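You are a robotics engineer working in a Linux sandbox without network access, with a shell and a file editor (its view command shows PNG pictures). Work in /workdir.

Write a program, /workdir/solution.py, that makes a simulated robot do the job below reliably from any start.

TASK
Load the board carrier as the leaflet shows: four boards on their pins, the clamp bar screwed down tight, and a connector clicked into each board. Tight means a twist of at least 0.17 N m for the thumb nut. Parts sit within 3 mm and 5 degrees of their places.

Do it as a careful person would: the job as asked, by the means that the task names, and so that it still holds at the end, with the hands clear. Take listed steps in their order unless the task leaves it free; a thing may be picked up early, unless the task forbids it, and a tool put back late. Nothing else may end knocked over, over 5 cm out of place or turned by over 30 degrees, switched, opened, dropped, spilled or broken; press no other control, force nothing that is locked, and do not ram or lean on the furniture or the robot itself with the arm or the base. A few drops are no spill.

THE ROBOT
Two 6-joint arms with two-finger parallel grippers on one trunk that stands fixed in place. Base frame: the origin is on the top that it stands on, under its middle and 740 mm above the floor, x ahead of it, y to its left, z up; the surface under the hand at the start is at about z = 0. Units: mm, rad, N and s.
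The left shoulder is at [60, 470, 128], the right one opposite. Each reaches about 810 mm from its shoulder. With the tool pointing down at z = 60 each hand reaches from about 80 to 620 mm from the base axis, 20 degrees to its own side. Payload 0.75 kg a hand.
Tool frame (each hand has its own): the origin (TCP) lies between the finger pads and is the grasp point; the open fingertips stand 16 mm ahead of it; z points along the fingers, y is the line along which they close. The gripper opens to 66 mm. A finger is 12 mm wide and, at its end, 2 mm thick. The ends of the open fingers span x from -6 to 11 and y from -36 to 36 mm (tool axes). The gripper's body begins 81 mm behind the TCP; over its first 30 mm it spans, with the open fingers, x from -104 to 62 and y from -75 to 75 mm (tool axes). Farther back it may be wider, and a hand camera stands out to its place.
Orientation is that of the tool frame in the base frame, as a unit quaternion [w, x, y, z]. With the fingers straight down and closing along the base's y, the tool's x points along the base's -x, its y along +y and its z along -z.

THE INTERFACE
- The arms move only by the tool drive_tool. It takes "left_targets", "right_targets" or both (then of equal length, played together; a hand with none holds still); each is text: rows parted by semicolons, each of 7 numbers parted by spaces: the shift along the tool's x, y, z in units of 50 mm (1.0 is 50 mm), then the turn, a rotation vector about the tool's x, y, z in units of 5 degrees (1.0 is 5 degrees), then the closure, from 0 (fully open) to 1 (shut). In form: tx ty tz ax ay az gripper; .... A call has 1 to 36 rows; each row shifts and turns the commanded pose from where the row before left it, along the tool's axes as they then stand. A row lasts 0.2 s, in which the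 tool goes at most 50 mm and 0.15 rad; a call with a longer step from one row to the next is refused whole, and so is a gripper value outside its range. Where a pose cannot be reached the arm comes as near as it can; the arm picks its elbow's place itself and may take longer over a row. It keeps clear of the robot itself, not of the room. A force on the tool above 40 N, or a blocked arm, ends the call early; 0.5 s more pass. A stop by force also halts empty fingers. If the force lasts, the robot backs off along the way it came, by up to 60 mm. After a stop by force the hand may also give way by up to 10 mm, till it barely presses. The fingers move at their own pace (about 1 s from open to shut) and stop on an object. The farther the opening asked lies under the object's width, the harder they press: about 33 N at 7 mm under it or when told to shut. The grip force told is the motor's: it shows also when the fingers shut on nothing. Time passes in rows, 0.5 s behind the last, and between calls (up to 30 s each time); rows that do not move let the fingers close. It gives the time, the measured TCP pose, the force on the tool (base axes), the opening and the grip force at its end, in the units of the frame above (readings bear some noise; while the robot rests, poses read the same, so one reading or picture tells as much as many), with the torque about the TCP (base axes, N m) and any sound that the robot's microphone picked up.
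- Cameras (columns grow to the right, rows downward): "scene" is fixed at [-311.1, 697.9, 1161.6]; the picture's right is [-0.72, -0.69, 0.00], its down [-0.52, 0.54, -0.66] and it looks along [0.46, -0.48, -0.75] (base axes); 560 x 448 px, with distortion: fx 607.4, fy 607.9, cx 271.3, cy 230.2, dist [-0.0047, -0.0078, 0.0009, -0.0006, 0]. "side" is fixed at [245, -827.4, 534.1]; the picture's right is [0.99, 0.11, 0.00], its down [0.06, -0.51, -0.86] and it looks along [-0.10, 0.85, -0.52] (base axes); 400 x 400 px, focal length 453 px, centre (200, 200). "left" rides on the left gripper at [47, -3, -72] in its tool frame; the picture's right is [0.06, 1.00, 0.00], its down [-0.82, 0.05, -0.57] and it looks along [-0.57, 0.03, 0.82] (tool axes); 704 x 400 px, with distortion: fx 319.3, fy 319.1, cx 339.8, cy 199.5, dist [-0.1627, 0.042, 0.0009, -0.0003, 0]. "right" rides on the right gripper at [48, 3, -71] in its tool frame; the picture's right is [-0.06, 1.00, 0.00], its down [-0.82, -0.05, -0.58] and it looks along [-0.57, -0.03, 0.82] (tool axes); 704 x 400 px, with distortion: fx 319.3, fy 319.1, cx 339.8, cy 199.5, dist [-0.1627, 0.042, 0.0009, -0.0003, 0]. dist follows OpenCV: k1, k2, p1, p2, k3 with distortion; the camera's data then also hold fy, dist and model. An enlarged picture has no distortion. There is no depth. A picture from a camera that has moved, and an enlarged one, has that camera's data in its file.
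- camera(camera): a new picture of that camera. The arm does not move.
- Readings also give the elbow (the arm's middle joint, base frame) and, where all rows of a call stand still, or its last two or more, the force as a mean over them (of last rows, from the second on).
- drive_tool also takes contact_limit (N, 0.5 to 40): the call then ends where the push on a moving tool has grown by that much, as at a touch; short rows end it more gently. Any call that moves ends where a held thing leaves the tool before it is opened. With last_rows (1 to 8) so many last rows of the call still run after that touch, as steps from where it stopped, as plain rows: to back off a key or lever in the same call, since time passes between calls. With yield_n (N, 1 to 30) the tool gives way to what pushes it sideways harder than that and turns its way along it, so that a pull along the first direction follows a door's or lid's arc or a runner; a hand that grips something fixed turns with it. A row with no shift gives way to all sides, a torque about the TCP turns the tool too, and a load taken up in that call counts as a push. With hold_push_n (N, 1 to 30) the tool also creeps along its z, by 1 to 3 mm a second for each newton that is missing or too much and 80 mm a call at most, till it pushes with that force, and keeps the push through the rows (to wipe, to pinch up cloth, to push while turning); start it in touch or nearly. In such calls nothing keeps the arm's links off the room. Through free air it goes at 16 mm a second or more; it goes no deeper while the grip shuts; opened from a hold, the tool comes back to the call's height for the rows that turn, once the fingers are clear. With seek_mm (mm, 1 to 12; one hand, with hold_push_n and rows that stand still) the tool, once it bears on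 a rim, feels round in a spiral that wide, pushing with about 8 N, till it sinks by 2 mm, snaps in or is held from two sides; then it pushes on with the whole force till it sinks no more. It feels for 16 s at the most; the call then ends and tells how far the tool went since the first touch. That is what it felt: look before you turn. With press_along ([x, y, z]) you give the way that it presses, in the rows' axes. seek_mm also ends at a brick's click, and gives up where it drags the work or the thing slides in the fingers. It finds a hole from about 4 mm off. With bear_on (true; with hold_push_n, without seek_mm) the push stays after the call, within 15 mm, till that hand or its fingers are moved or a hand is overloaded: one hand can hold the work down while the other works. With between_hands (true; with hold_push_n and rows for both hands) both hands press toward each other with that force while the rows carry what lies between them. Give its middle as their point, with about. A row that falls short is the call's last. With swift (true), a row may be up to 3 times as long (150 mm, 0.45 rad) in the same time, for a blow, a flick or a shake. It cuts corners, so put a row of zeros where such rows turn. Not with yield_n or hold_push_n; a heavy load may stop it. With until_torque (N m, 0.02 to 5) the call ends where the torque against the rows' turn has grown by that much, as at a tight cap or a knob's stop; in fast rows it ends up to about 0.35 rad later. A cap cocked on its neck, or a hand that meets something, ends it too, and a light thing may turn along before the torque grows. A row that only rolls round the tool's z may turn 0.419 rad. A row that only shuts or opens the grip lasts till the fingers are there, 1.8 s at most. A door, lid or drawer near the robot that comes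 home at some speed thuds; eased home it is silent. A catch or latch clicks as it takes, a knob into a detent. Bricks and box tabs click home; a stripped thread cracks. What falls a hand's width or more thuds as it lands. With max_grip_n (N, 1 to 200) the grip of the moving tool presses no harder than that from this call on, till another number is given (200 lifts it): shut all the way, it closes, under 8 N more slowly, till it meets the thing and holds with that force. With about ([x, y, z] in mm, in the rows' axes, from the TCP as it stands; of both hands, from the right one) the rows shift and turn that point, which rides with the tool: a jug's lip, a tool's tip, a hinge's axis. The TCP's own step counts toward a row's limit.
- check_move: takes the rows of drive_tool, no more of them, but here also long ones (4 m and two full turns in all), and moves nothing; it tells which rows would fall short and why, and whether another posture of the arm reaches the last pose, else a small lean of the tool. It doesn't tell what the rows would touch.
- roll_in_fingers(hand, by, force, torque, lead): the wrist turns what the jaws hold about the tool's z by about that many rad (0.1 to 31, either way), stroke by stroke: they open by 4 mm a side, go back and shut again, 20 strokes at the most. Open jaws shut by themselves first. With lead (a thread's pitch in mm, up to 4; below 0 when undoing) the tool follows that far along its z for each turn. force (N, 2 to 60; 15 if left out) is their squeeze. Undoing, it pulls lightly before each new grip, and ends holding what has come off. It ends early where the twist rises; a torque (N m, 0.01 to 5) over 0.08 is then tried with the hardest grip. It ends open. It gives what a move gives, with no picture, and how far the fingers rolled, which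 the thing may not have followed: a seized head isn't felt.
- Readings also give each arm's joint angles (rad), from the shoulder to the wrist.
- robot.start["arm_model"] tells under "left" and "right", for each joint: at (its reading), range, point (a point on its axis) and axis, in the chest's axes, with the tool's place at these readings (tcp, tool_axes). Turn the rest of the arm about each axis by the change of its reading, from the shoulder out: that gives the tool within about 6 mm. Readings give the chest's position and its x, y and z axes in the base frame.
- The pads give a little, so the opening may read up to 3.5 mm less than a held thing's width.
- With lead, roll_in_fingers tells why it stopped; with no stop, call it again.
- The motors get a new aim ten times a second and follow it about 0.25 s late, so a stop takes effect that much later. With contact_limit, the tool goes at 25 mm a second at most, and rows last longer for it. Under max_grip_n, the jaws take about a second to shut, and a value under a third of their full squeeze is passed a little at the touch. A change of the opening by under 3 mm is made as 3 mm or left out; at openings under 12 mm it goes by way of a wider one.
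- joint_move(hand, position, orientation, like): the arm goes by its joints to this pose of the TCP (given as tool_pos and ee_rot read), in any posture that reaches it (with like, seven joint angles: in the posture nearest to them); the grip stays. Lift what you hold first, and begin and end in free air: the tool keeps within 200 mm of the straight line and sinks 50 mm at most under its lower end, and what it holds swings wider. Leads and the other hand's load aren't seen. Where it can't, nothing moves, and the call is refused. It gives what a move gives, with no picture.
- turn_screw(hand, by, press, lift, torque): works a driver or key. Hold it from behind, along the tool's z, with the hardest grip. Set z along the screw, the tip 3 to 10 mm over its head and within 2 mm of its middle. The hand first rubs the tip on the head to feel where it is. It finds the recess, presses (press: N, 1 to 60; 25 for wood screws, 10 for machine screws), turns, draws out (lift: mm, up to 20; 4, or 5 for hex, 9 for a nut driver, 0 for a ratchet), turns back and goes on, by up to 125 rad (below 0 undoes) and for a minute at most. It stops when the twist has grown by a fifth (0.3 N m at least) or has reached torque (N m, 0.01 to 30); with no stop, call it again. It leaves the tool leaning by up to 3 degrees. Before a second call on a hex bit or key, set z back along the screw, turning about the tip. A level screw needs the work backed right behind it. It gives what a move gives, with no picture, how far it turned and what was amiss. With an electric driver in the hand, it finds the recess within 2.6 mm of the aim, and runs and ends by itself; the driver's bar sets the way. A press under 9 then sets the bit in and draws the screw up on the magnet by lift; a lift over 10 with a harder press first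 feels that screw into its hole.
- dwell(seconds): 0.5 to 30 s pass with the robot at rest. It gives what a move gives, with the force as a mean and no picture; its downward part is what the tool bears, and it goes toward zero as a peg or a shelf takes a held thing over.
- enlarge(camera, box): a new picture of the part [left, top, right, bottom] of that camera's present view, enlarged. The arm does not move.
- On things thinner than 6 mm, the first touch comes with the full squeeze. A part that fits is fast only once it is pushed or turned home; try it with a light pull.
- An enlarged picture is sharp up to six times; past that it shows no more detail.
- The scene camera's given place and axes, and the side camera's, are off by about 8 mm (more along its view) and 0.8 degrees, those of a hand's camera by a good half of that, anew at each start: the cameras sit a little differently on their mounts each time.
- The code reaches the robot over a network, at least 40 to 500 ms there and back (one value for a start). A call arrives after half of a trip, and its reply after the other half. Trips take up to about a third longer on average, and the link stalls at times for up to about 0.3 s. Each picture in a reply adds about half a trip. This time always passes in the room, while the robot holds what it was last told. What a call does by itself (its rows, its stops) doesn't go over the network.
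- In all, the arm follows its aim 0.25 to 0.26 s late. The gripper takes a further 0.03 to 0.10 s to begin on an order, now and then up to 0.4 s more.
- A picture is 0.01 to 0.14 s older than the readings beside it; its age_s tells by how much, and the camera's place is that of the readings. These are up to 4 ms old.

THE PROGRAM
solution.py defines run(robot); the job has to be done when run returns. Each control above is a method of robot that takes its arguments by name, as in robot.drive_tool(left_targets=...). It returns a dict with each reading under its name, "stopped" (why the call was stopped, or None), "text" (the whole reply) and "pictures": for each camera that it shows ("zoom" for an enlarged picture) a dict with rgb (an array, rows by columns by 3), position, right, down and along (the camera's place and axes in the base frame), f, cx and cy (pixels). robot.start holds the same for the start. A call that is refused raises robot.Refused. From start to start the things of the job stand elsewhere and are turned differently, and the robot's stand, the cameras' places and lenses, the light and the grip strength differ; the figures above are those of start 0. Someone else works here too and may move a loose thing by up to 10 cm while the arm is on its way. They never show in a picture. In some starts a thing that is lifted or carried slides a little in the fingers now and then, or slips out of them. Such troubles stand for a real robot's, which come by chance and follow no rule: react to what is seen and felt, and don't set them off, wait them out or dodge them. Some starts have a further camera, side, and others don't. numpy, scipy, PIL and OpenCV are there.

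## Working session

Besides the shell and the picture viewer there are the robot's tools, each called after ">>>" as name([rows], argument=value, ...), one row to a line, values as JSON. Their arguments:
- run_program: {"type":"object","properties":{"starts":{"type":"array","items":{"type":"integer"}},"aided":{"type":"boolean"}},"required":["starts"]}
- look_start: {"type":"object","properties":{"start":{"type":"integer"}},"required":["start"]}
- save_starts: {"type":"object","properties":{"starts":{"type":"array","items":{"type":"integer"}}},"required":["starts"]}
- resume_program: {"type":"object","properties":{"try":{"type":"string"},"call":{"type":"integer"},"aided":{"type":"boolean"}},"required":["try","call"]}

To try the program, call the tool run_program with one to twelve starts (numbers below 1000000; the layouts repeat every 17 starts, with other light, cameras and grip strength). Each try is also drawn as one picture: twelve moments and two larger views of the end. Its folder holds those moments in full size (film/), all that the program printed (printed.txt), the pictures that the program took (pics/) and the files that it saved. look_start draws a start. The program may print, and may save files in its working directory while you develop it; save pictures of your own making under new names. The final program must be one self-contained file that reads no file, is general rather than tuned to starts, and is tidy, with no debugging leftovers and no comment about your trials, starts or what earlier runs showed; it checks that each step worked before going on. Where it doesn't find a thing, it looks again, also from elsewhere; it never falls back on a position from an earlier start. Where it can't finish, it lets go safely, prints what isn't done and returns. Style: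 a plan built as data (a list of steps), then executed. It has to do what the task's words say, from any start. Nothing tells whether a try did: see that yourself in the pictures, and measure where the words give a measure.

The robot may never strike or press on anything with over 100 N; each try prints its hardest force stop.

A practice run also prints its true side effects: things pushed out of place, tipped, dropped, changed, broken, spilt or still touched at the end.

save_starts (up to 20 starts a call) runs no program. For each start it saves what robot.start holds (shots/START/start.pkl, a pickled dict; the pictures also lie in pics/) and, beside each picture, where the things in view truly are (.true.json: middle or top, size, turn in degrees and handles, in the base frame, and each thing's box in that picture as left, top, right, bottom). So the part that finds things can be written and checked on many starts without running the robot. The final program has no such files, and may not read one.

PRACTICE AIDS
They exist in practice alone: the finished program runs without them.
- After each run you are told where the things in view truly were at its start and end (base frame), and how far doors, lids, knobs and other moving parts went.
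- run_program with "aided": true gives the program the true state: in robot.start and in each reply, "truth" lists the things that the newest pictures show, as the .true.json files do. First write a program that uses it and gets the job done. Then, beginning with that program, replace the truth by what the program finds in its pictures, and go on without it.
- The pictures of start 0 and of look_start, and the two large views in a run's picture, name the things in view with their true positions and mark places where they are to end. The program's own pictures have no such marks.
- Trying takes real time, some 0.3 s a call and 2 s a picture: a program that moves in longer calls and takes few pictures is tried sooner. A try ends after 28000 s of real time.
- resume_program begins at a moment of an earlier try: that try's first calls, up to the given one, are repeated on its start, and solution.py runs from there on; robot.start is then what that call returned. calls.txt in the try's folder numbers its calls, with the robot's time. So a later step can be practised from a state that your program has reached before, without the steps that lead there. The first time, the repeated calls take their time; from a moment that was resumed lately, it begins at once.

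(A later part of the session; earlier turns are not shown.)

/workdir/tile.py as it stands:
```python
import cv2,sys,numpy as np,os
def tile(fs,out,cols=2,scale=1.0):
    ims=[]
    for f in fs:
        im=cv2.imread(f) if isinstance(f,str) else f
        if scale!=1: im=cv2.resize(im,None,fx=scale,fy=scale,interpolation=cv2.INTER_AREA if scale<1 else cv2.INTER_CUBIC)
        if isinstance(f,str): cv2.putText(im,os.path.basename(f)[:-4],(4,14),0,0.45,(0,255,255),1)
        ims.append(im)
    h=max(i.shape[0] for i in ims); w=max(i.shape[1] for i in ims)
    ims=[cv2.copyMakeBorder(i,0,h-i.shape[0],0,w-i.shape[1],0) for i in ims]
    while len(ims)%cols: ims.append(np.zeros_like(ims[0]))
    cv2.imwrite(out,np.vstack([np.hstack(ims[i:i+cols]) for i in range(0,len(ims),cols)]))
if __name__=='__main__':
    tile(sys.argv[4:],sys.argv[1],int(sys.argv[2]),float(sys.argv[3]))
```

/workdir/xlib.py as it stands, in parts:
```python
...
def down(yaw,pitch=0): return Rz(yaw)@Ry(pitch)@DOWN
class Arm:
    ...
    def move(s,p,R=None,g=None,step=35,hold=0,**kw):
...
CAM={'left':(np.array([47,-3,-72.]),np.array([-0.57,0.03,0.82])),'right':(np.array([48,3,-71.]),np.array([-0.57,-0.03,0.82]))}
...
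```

View /workdir/v/a.png

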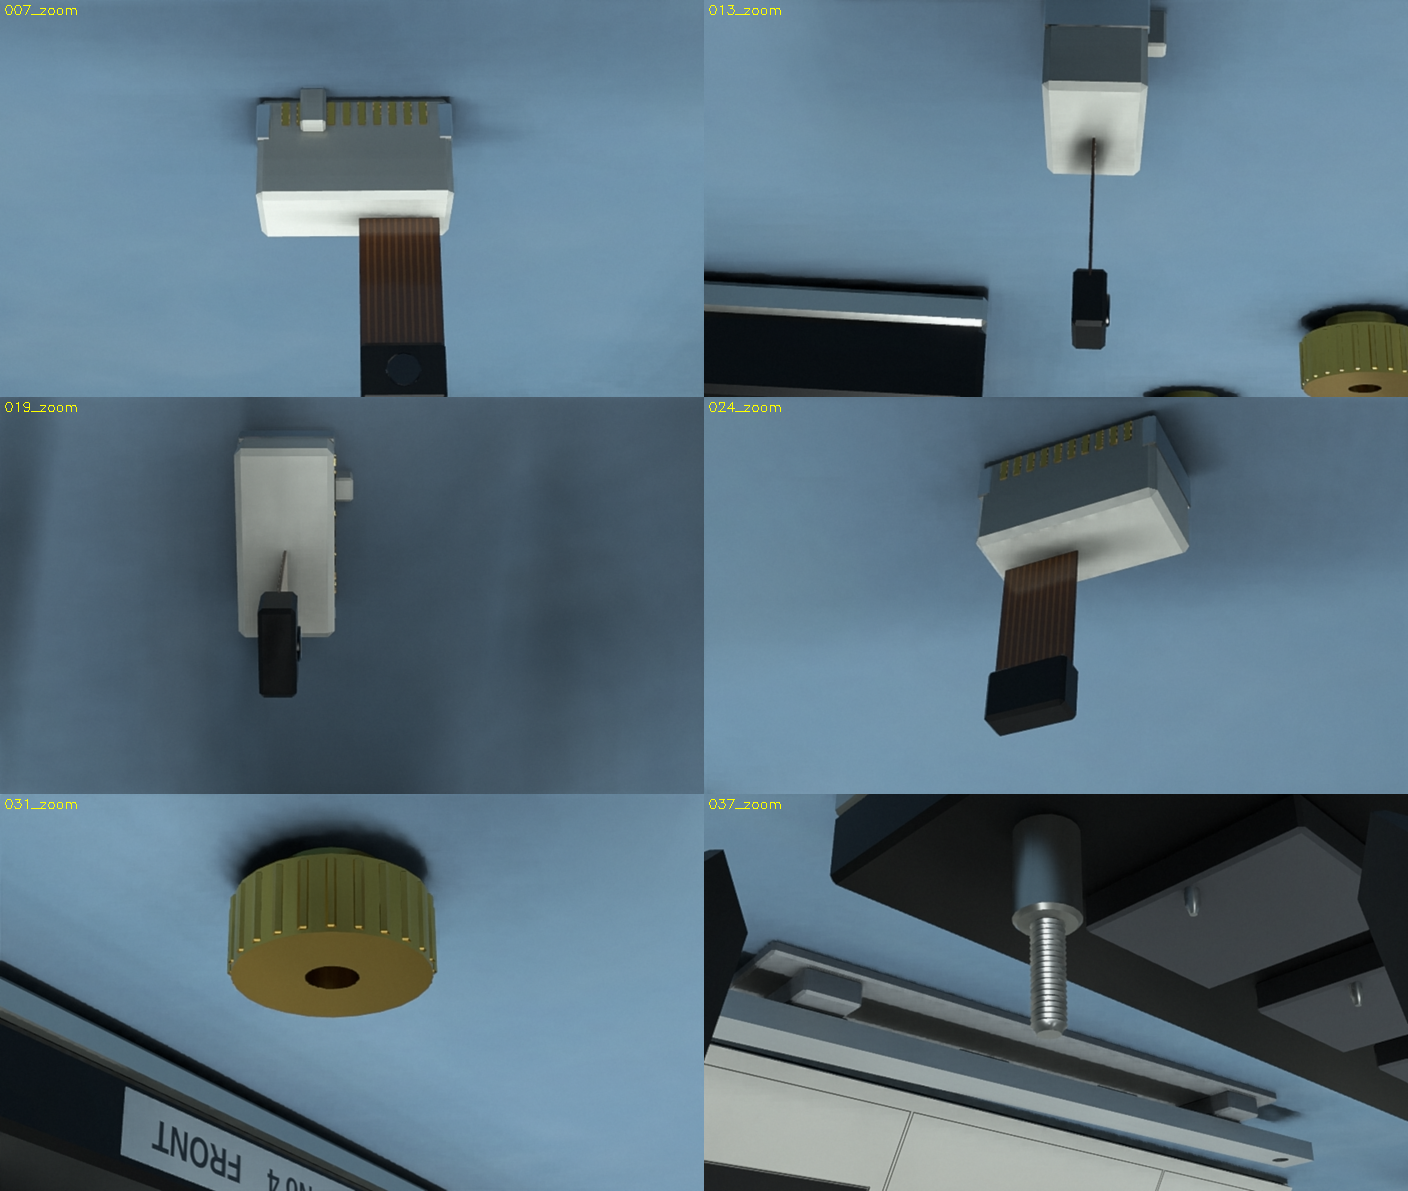

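View /workdir/v/b.png

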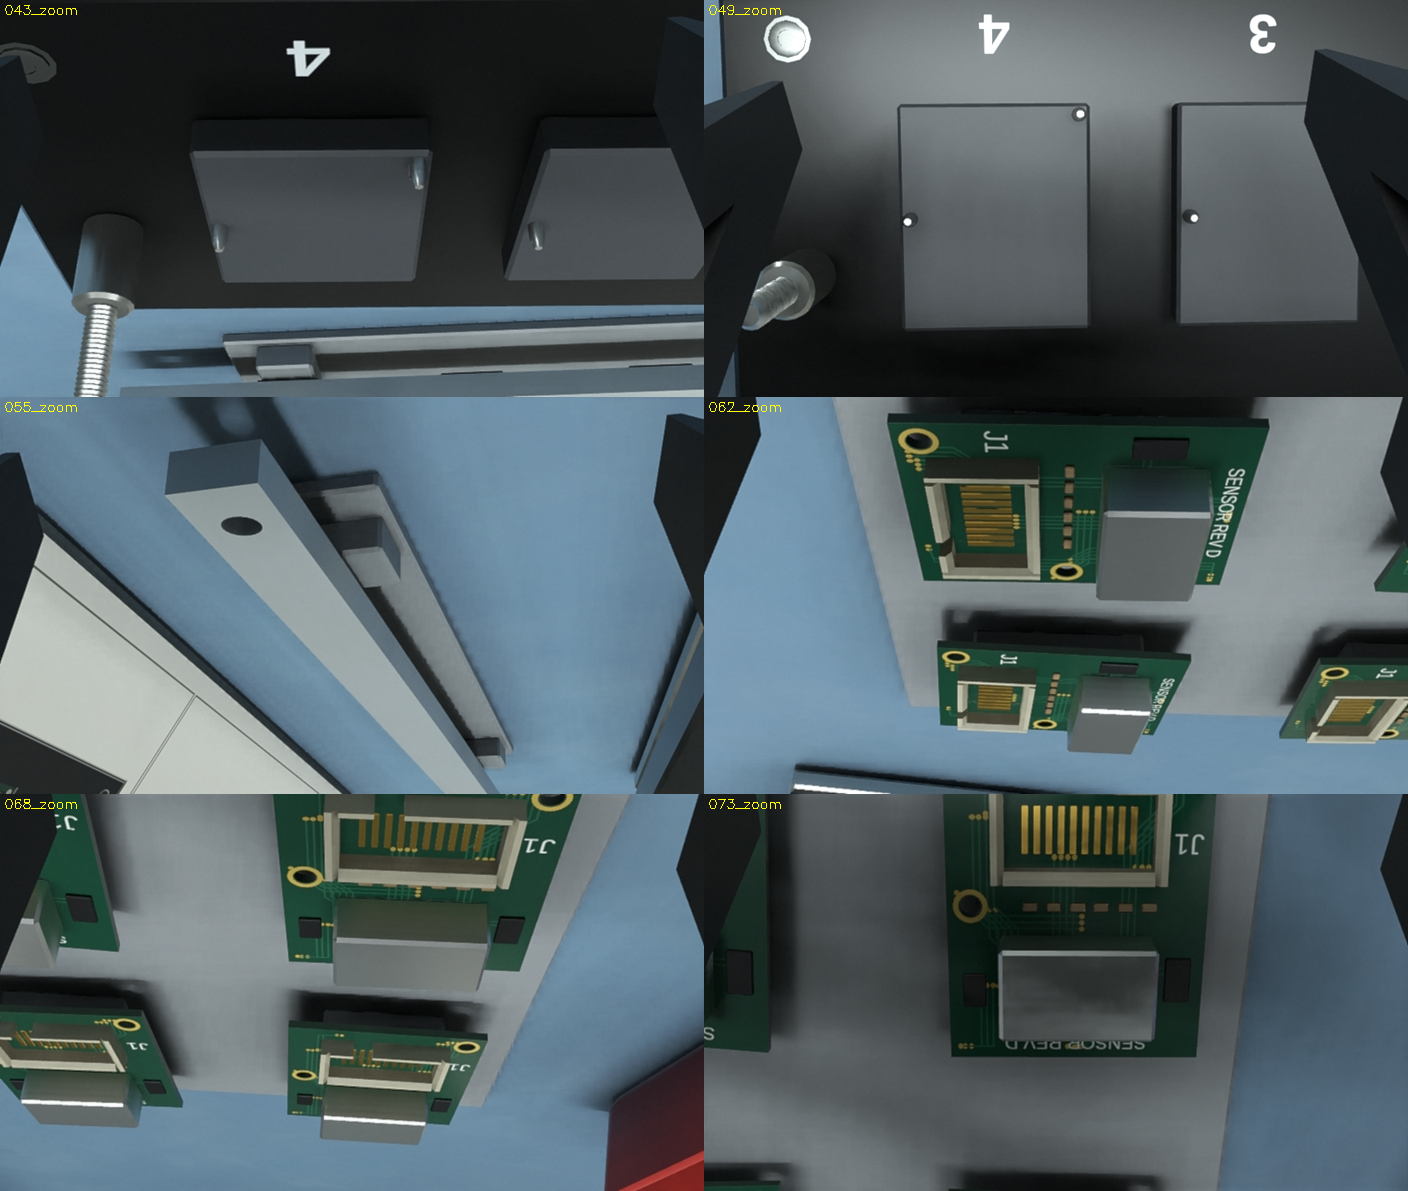

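```bash
cd /workdir
cat > geo.py <<'E'
import numpy as np, cv2, json
from scipy.optimize import least_squares
from scipy.spatial.transform import Rotation as Rot
np.set_printoptions(precision=2,suppress=True,linewidth=200)
def load(f):
    d=json.load(open(f[:-4]+'.json')); d['rgb']=cv2.imread(f)[:,:,::-1].copy(); return d
def proj(d,Pc):
    x=Pc[...,0]/Pc[...,2]; y=Pc[...,1]/Pc[...,2]
    k=d.get('dist',[0]*5); r=x*x+y*y; s=1+k[0]*r+k[1]*r*r
    return np.stack([(x*s+2*k[2]*x*y+k[3]*(r+2*x*x))*d['f']+d['cx'],(y*s+k[2]*(r+2*y*y)+2*k[3]*x*y)*d.get('fy',d['f'])+d['cy']],-1)
def T0(d,c,yaw):
    Rc=np.array([d['right'],d['down'],d['along']]); Ro=Rot.from_euler('z',yaw,degrees=True).as_matrix()
    return np.r_[Rot.from_matrix(Rc@Ro).as_rotvec(),Rc@(np.array(c)-d['position'])]
def ba(views,pars):
    names=list(pars); ds=[load(v[0]) for v in views]
    x0=np.r_[[pars[n] for n in names],np.concatenate([T0(d,v[1],v[2]) for d,v in zip(ds,views)])]
    def res(x):
        env=dict(zip(names,x)); out=[(x[:len(names)]-x0[:len(names)])*0.05]
        for i,(d,v) in enumerate(zip(ds,views)):
            p=x[len(names)+6*i:][:6]
            P=np.array([eval(e,{},env) for e,_ in v[4]],float); U=np.array([u for _,u in v[4]])-v[3]
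            out.append((proj(d,Rot.from_rotvec(p[:3]).apply(P)+p[3:])-U).ravel())
        return np.concatenate(out)
    s=least_squares(res,x0,loss='soft_l1')
    print({n:round(float(a),2) for n,a in zip(names,s.x)}); print('res',np.round(res(s.x)[len(names):],0).astype(int))
    return s.x[len(names):].reshape(-1,6)
if __name__=='__main__':
    r='runs/004_start10/pics/'; r3='runs/003_start10/pics/'
    C=([281,-25,0],-90)
    P=ba([
     (r+'049_zoom.png',*C,(704,0),[('1.5*p+a,y0,h',(899,105)),('1.5*p-a,y0,h',(1089,104)),('1.5*p+a,y1,h',(903,329)),('1.5*p-a,y1,h',(1090,326)),('.5*p+a,y0,h',(1177,104)),('.5*p+a,y1,h',(1179,323)),('.5*p-a,y1,h',(1358,320)),
        ('1.5*p-px,py0,ph',(1080,114)),('1.5*p+px,py1,ph',(907,222)),('.5*p+px,py1,ph',(1194,217)),('bx,by,t',(787,39)),('1.5*p,ny,t',(994,34))]),
     (r+'043_zoom.png',*C,(0,0),[('1.5*p+a,y0,h',(191,152)),('1.5*p-a,y0,h',(432,151)),('1.5*p+a,y1,h',(224,282)),('1.5*p-a,y1,h',(415,280)),('.5*p+a,y0,h',(544,150)),('.5*p+a,y1,h',(505,280)),('1.5*p+a,y0,t',(194,120)),('1.5*p-a,y0,t',(429,118)),
        ('1.5*p-px,py0,ph',(419,187)),('1.5*p+px,py1,ph',(218,251)),('.5*p+px,py1,ph',(538,248)),('sx,sy,sh',(103,304)),('1.5*p,ny,t',(308,58)),('150,55,t',(82,308))]),
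     (r+'037_zoom.png',*C,(704,794),[('1.5*p+a,y1,h',(1087,928)),('1.5*p-a,y1,h',(1210,988)),('1.5*p+a,y0,h',(1303,827)),('1.5*p+a,y1,t',(1088,898)),('1.5*p+px,py1,ph',(1193,915)),('.5*p+px,py1,ph',(1357,1005)),('.5*p+a,y1,h',(1259,1007)),('.5*p-a,y1,h',(1344,1052)),('sx,sy,sh',(1048,917)),('sx,sy,63',(1049,1034)),('150,55,t',(829,880))]),
     (r3+'019_right.png',*C,(0,0),[('150,-55,t',(126,113)),('-150,-55,t',(526,117)),('bx,by,t',(142,130)),('-bx,by,t',(510,134)),('1.5*p,ny,t',(201,128)),('.5*p,ny,t',(286,127)),('-.5*p,ny,t',(371,127)),('-1.5*p,ny,t',(454,130)),('.5*p+a,y0,h',(254,149)),('.5*p-a,y0,h',(314,149)),('.5*p+a,y1,h',(254,220)),('.5*p-a,y1,h',(314,220)),('-.5*p+a,y0,h',(343,150)),('-.5*p-a,y0,h',(402,150)),('-.5*p+a,y1,h',(343,220)),('-.5*p-a,y1,h',(401,220))]),
     (r3+'021_right.png',*C,(704,0),[('150,-55,t',(864,75)),('bx,by,t',(892,104)),('1.5*p,ny,t',(996,99)),('.5*p,ny,t',(1137,100)),('-.5*p,ny,t',(1260,106)),('-1.5*p,ny,t',(1363,112)),('1.5*p+a,y0,h',(944,134)),('1.5*p-a,y0,h',(1045,133)),('1.5*p+a,y1,h',(947,254)),('1.5*p-a,y1,h',(1045,254)),('1.5*p-px,py0,ph',(1040,136)),('1.5*p+px,py1,ph',(946,195)),('.5*p+px,py1,ph',(1102,194))]),
    ],dict(p=56,a=19,y0=-24,y1=22,h=26,t=20,px=17,py0=-22,py1=0,ph=32,bx=135,by=-40,ny=-42,sx=133,sy=12,sh=38))
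    B=([261,307,12],-73)
    P=ba([
     (r3+'015_zoom.png',*B,(704,800),[('22,-27,0',(768,850)),('-22,27,0',(1231,1187)),('hx,hy1,0',(860,1055)),('-hx,hy0,0',(1098,799)),('sx,s0,sh',(838,868)),('-sx,s0,sh',(1076,804)),('sx,s1,sh',(877,1011)),('-sx,s1,sh',(1111,947)),('cx,c0,ch',(911,1090)),('-cx,c0,ch',(1126,1033)),('-cx,c1,ch',(1158,1161)),('k0,s0,sh',(896,852)),('k1,s0,sh',(932,843))]),
     (r+'062_zoom.png',*B,(704,397),[('-22,-27,0',(888,423)),('-22,27,0',(1268,429)),('22,-27,0',(924,580)),('22,27,0',(1219,584)),('-22,27,-th',(1267,419)),('-hx,hy0,0',(918,441)),('hx,hy1,0',(1066,572)),('-sx,s0,sh',(924,478)),('-sx,s1,sh',(1039,479)),('-sx,s1,0',(1038,461)),('sx,s0,sh',(944,577)),('sx,s1,sh',(1040,578)),('-cx,c0,ch',(1102,513)),('-cx,c1,ch',(1213,514)),('cx,c0,ch',(1097,600)),('cx,c1,ch',(1191,601))]),
     (r+'068_zoom.png',*B,(0,794),[('22,27,0',(289,962)),('-22,27,0',(520,970)),('hx,hy1,0',(305,876)),('-hx,hy0,0',(553,799)),('sx,s0,sh',(324,811)),('-sx,s0,sh',(528,819)),('sx,s1,sh',(325,882)),('-sx,s1,sh',(508,889)),('cx,c0,ch',(334,938)),('-cx,c0,ch',(490,944)),('cx,c1,ch',(334,986)),('-cx,c1,ch',(478,991)),('k0,s0,sh',(374,813)),('k1,s0,sh',(405,814))]),
     (r+'073_zoom.png',*B,(704,794),[('22,27,0',(951,1056)),('-22,27,0',(1196,1057)),('hx,hy1,0',(969,906)),('sx,s1,sh',(992,885)),('-sx,s1,sh',(1167,887)),('cx,c0,ch',(998,951)),('-cx,c0,ch',(1159,952)),('cx,c1,ch',(1001,1041)),('-cx,c1,ch',(1155,1042))]),
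    ],dict(hx=17,hy0=-22,hy1=0,sx=14.5,s0=-22,s1=-4,sh=5,cx=13,c0=4,c1=20,ch=9,k0=7,k1=3,th=1.6))
    K=([213,-271,0],-85)
    P=ba([
     (r+'007_zoom.png',*K,(0,0),[('a,-b,h',(256,194)),('-a,-b,h',(454,193)),('a,b,h',(263,236)),('-a,b,h',(448,235)),('k0,-k2,kh',(301,124)),('k1,-k2,kh',(326,124)),('k0,-k2,0',(301,89)),('f0,0,h',(360,218)),('f1,0,h',(439,218)),('g0,-g2,gh',(361,345)),('g1,-g2,gh',(446,345)),('a,-b,0',(258,100)),('-a,-b,0',(452,99))]),
     (r+'013_zoom.png',*K,(704,0),[('a,b,h',(1042,84)),('a,-b,h',(1148,86)),('-a,b,h',(1046,173)),('-a,-b,h',(1141,175)),('k0,-k2,kh',(1166,45)),('k0,-k2,0',(1164,9)),('f0,0,h',(1094,139)),('g0,g2,gh',(1073,269)),('g0,-g2,gh',(1107,269)),('g0,g2,38',(1072,322)),('g0,-g2,38',(1106,322)),('g1,g2,38',(1073,349)),('g1,-g2,38',(1104,349))]),
     (r+'019_zoom.png',*K,(0,397),[('a,b,h',(234,450)),('a,-b,h',(335,450)),('-a,b,h',(239,637)),('-a,-b,h',(335,637)),('k0,-k2,kh',(353,479)),('k1,-k2,kh',(353,500)),('f0,0,h',(285,551)),('g0,g2,38',(258,608)),('g0,-g2,38',(298,608)),('g1,g2,38',(259,697)),('g1,-g2,38',(297,697))]),
     (r+'024_zoom.png',*K,(704,397),[('a,b,h',(1155,486)),('a,-b,h',(1191,547)),('-a,b,h',(974,541)),('a,b,0',(1154,411)),('f0,0,h',(1078,550)),('f1,0,h',(1006,571)),('g0,g2,gh',(1066,655)),('g1,g2,gh',(990,674)),('g0,-g2,38',(1076,718)),('g1,-g2,38',(1000,737)),('g1,g2,38',(984,719))]),
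    ],dict(a=12,b=6,h=12,k0=6.5,k1=3.5,k2=8,kh=5,f0=-0.5,f1=-10,g0=-0.5,g1=-10.5,g2=2,gh=31))
E
python3 geo.py
```

```text
{'p': 60.14, 'a': 20.37, 'y0': -25.4, 'y1': 23.03, 'h': 31.14, 't': 24.16, 'px': 18.18, 'py0': -22.96, 'py1': -0.85, 'ph': 36.74, 'bx': 135.92, 'by': -40.69, 'ny': -41.54, 'sx': 132.53, 'sy': 11.85, 'sh': 41.66}
res [ 0  0 -1  0  0  0  0 -1  0 -1 -1  1  0  0  1  0  1 -1 -1  1  0  0  0  0  0  1 -1  0  0 -1  0  0  2  1  0 -1  0 -1  0  0  0  0  1  0 -1  1  0  0  0  0  0  6  0 -1  0 -1  0  1 -1 -1  0 -1  1  1 -1  3
  0  0  0  0  0  0  0  4  0 -1  0 -1  0  1  0  0  1  0  0  0  0  1 -1  0  0  0  0  0  0  0  0  0  0 -1  0  0 -1  0  0  0  0 -1  1  0  0  0 -1  0  0  0  0  0  0  0  0  0 -1  0  1  0  0  1  0  0  0  0]
{'hx': 18.06, 'hy0': -22.95, 'hy1': -1.01, 'sx': 14.33, 's0': -22.47, 's1': -5.51, 'sh': 3.75, 'cx': 12.87, 'c0': 4.19, 'c1': 20.05, 'ch': 8.48, 'k0': 7.29, 'k1': 2.96, 'th': 1.82}
res [-1  1 -1  0  0  0  3  0 -1  0  0  1  1  0  1  1 -1 -1  0 -2  1  1  0  0  0  0 -1  0  0  0  0  0  0  1  0  0  1  0  0  0 -1  0 -1  0  1 -2 -1  0  1  1  2  0  0  0  0 -1 -1  0  0 -1  0  1  0  1  0 -2
  0  0 -1  0  1 -1  0 -1  0  1  1  1  0 -1  0  0  0  0  0  0  0  1  0  0  1 -1 -1  0  0  0  2  0  0  0 -1  0 -1 -1]
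{'a': 12.12, 'b': 6.16, 'h': 13.6, 'k0': 6.77, 'k1': 3.75, 'k2': 8.49, 'kh': 4.97, 'f0': -0.7, 'f1': -10.73, 'g0': -0.65, 'g1': -10.75, 'g2': 1.98, 'gh': 31.5}
res [ 0  1  0  2  0  0  0  1  0  0 -1  0  0  0  1 -2  1 -2  0  0  0  0  2 -1 -2  0 -1 -1  0 -1  1  0 -1  0  0  0  1  1  0 -4  1  0  0  1  0  0  0  1  0 -1  1  0  0 -1  0  0  0  0  0  0  0  0  0  1  1  0
  0  0 -2  0  1  0  0  0 -1  1  1  5  0  1 -1  0  0 -1  1 -1  0 -2 -2 -1  3  0  0  0  0  0]
```

```bash
cd /workdir; python3 - <<'E'
import pickle,numpy as np
from scipy.spatial.transform import Rotation as Rot
np.set_printoptions(precision=3,suppress=True,linewidth=200)
for st in (0,5):
  s=pickle.load(open(f'shots/{st}/start.pkl','rb'))
  print(s['chest position'],s['chest axes'])
  for h in ('left','right'):
    m=s['arm_model'][h]; P=np.array(m['point']); A=np.array(m['axis']); tcp=np.array(m['tcp']); R=np.array(m['tool_axes']).T
    for j in range(7):
        if j==2: continue
        r=Rot.from_rotvec(-A[j]*m['at'][j]); c=P[j].copy()
        P[j+1:]=r.apply(P[j+1:]-c)+c if j<6 else P[j+1:]; A[j+1:]=r.apply(A[j+1:]) if j<6 else A[j+1:]; tcp=r.apply(tcp-c)+c; R=r.as_matrix()@R
    print(h,np.c_[P,A],tcp,R,sep='\n')
E
```

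```text
[-0.0, 0.0, 128.2] [[1.0, 0.0004, 0.0], [-0.0004, 1.0, 0.0], [0.0, 0.0, 1.0]]
left
[[ 60.    470.    -48.      0.      0.     -1.   ]
 [ 60.    470.      0.     -0.      1.      0.   ]
 [ 60.    470.      0.      0.      0.      0.   ]
 [119.557 469.989 300.033  -0.      1.     -0.   ]
 [119.525 470.032 500.039   0.     -0.     -1.   ]
 [119.514 469.953 599.991   0.      1.      0.   ]
 [119.44  469.977 704.802   0.     -0.     -1.   ]]
[119.413 469.998 799.812]
[[ 1.     0.001 -0.001]
 [-0.001  1.     0.   ]
 [ 0.001 -0.     1.   ]]
right
[[  60.    -470.     -48.       0.       0.       1.   ]
 [  60.    -470.       0.       0.       1.       0.   ]
 [  60.    -470.       0.       0.       0.       0.   ]
 [ 119.55  -469.946  300.014    0.       1.       0.   ]
 [ 119.538 -469.978  500.027   -0.       0.       1.   ]
 [ 119.483 -469.994  600.046   -0.       1.       0.   ]
 [ 119.472 -470.019  704.856   -0.      -0.       1.   ]]
[ 119.457 -470.038  799.766]
[[ 1.    -0.001 -0.001]
 [ 0.001  1.    -0.   ]
 [ 0.001  0.     1.   ]]
[-0.1, 0.1, 128.0] [[1.0, 0.0004, 0.0], [-0.0004, 1.0, 0.0], [0.0, 0.0, 1.0]]
left
[[ 60.    470.    -48.      0.      0.     -1.   ]
 [ 60.    470.      0.     -0.      1.      0.   ]
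 [ 60.    470.      0.      0.      0.      0.   ]
 [119.608 470.032 300.016  -0.      1.     -0.   ]
 [119.599 469.989 499.937  -0.      0.     -1.   ]
 [119.659 469.987 600.031  -0.      1.      0.   ]
 [119.777 469.973 704.746  -0.      0.     -1.   ]]
[119.649 469.866 799.756]
[[ 1.     0.001 -0.001]
 [-0.001  1.    -0.   ]
 [ 0.001  0.     1.   ]]
right
[[  60.    -470.     -48.       0.       0.       1.   ]
 [  60.    -470.       0.       0.       1.       0.   ]
 [  60.    -470.       0.       0.       0.       0.   ]
 [ 119.511 -470.023  300.04     0.       1.      -0.   ]
 [ 119.556 -470.057  500.03     0.      -0.       1.   ]
 [ 119.583 -470.012  600.104   -0.       1.       0.   ]
 [ 119.596 -470.033  704.817    0.      -0.       1.   ]]
[ 119.606 -470.047  799.828]
[[ 1.    -0.001 -0.001]
 [ 0.001  1.    -0.   ]
 [ 0.001 -0.     1.   ]]
```

```bash
cd /workdir; cat > solution.py <<'E'
import sys; sys.path.insert(0,'/workdir')
from xlib import *
import io,contextlib
def run(robot):
    L=Arm(robot,'left'); R=Arm(robot,'right'); log=[]; rng=np.random.default_rng(1)
    car=[t for t in robot.start['truth'] if t['name']=='board carrier'][0]; c=np.array(car['centre'])
    def rec(a,tag,pic=False):
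        r=a.last; e=dict(tag=tag,h=a.h,cp=a.cp.copy(),cR=a.cR.copy(),r={k:v for k,v in r.items() if k not in('text','truth','pictures')})
        if pic:
            r=robot.camera(camera=a.h); e['pic']=r['pictures'][a.h]; e['r2']={k:v for k,v in r.items() if k not in('text','truth','pictures')}
        log.append(e)
    with contextlib.redirect_stdout(io.StringIO()):
      for a,o,sg in((R,L,-1),(L,R,1)):
        o.move([300,-sg*380,250],down(0))
        for i in range(22):
            yaw=-sg*rng.uniform(-30,120); pitch=rng.uniform(-15,25)
            t=np.array([c[0]+rng.uniform(-20,20),c[1]+sg*rng.uniform(20,110),30]); d=rng.uniform(170,260)
            Rr=down(yaw,pitch); cc,al=CAM[a.h]; p=t-Rr@(cc+al*d)
            a.move(p,Rr); rec(a,'cal',True)
        p0=np.array([c[0],c[1]+sg*60,95.]); a.move(p0,down(0)); rec(a,'s0',True)
        for ax in range(3):
            for k,d in enumerate([2]*8+[-2]*16+[2]*8):
                p=a.cp.copy(); p[ax]+=d; a.move(p); rec(a,'step%d'%ax,pic=(k%4==3 and a is R))
        a.move(a.cp+[0,0,100])
    pickle.dump(dict(log=log,car=car,model=robot.start['arm_model']),open('log.pkl','wb'))
E
```

```text
(no output)
```

>>> run_program(starts=[10,14], aided=true)

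```text
start 10: the program ran to its end; ended at 267 s after 312 calls; force stops 0; side effects: none; picture: runs/005_start10/film.png
truly, at the start (base frame, mm): board carrier middle [281.0, -25.0, 31.0], turned -90.0 degrees; sensor board middle [261.0, 307.0, 17.0], turned -73.0 degrees; sensor board middle [280.0, 235.0, 17.0], turned -78.0 degrees; sensor board middle [342.0, 328.0, 17.0], turned -76.0 degrees; sensor board middle [361.0, 257.0, 17.0], turned -72.0 degrees; clamp bar middle [414.0, -37.0, 17.0], turned -85.0 degrees; sensor connector middle [99.0, -246.0, 19.0], turned -57.0 degrees; sensor connector middle [213.0, -271.0, 19.0], turned -85.0 degrees; sensor connector middle [452.0, -277.0, 19.0], turned 127.0 degrees; sensor connector middle [345.0, -236.0, 19.0], turned -53.0 degrees; thumb nut middle [173.0, -99.0, 7.0], turned -60.0 degrees; thumb nut middle [149.0, -166.0, 7.0], turned 158.0 degrees; bar rest middle [414.0, -37.0, 6.0], turned -85.0 degrees; carrier leaflet middle [571.0, 8.0, 133.0], turned -88.0 degrees; board rest middle [311.0, 282.0, 6.0], turned -75.0 degrees
truly, at the end (base frame, mm): board carrier middle [281.0, -25.0, 31.0], turned -90.0 degrees; sensor board middle [261.0, 307.0, 17.0], turned -73.0 degrees; sensor board middle [280.0, 235.0, 17.0], turned -78.0 degrees; sensor board middle [342.0, 328.0, 17.0], turned -76.0 degrees; sensor board middle [361.0, 257.0, 17.0], turned -72.0 degrees; clamp bar middle [414.0, -37.0, 17.0], turned -85.0 degrees; sensor connector middle [99.0, -246.0, 19.0], turned -57.0 degrees; sensor connector middle [213.0, -271.0, 19.0], turned -85.0 degrees; sensor connector middle [452.0, -277.0, 19.0], turned 127.0 degrees; sensor connector middle [345.0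, -236.0, 19.0], turned -53.0 degrees; thumb nut middle [173.0, -99.0, 7.0], turned -60.0 degrees; thumb nut middle [149.0, -166.0, 7.0], turned 158.0 degrees; bar rest middle [414.0, -37.0, 6.0], turned -85.0 degrees; carrier leaflet middle [571.0, 8.0, 133.0], turned -88.0 degrees; board rest middle [311.0, 282.0, 6.0], turned -75.0 degrees

start 14: the program ran to its end; ended at 253 s after 312 calls; force stops 0; side effects: none; picture: runs/005_start14/film.png
truly, at the start (base frame, mm): board carrier middle [256.0, -47.0, 31.0], turned -90.0 degrees; sensor board middle [157.0, 259.0, 17.0], turned -75.0 degrees; sensor board middle [174.0, 186.0, 17.0], turned -80.0 degrees; sensor board middle [238.0, 278.0, 17.0], turned -78.0 degrees; sensor board middle [255.0, 206.0, 17.0], turned -74.0 degrees; clamp bar middle [350.0, 7.0, 17.0], turned -88.0 degrees; sensor connector middle [218.0, -230.0, 19.0], turned 29.0 degrees; sensor connector middle [479.0, -267.0, 19.0], turned -175.0 degrees; sensor connector middle [177.0, -43.0, 19.0], turned -93.0 degrees; sensor connector middle [372.0, -218.0, 19.0], turned -179.0 degrees; thumb nut middle [88.0, -74.0, 7.0], turned 31.0 degrees; thumb nut middle [318.0, -360.0, 7.0], turned 22.0 degrees; bar rest middle [350.0, 7.0, 6.0], turned -88.0 degrees; carrier leaflet middle [530.0, -18.0, 133.0], turned -90.0 degrees; board rest middle [206.0, 232.0, 6.0], turned -77.0 degrees; red scrap tray middle [265.0, 460.0, 15.0], turned -90.0 degrees
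truly, at the end (base frame, mm): board carrier middle [256.0, -47.0, 31.0], turned -90.0 degrees; sensor board middle [157.0, 259.0, 17.0], turned -75.0 degrees; sensor board middle [174.0, 186.0, 17.0], turned -80.0 degrees; sensor board middle [238.0, 278.0, 17.0], turned -78.0 degrees; sensor board middle [255.0, 206.0, 17.0], turned -74.0 degrees; clamp bar middle [350.0, 7.0, 17.0], turned -88.0 degrees; sensor connector middle [218.0, -230.0, 19.0], turned 29.0 degrees; sensor connector middle [479.0, -267.0, 19.0], turned -175.0 degrees; sensor connector middle [177.0, -43.0, 19.0], turned -93.0 degrees; sensor connector middle [372.0, -218.0, 19.0], turned -179.0 degrees; thumb nut middle [88.0, -74.0, 7.0], turned 31.0 degrees; thumb nut middle [318.0, -360.0, 7.0], turned 22.0 degrees; bar rest middle [350.0, 7.0, 6.0], turned -88.0 degrees; board rest middle [206.0, 232.0, 6.0], turned -77.0 degrees; carrier leaflet middle [530.0, -18.0, 133.0], turned -90.0 degrees
```

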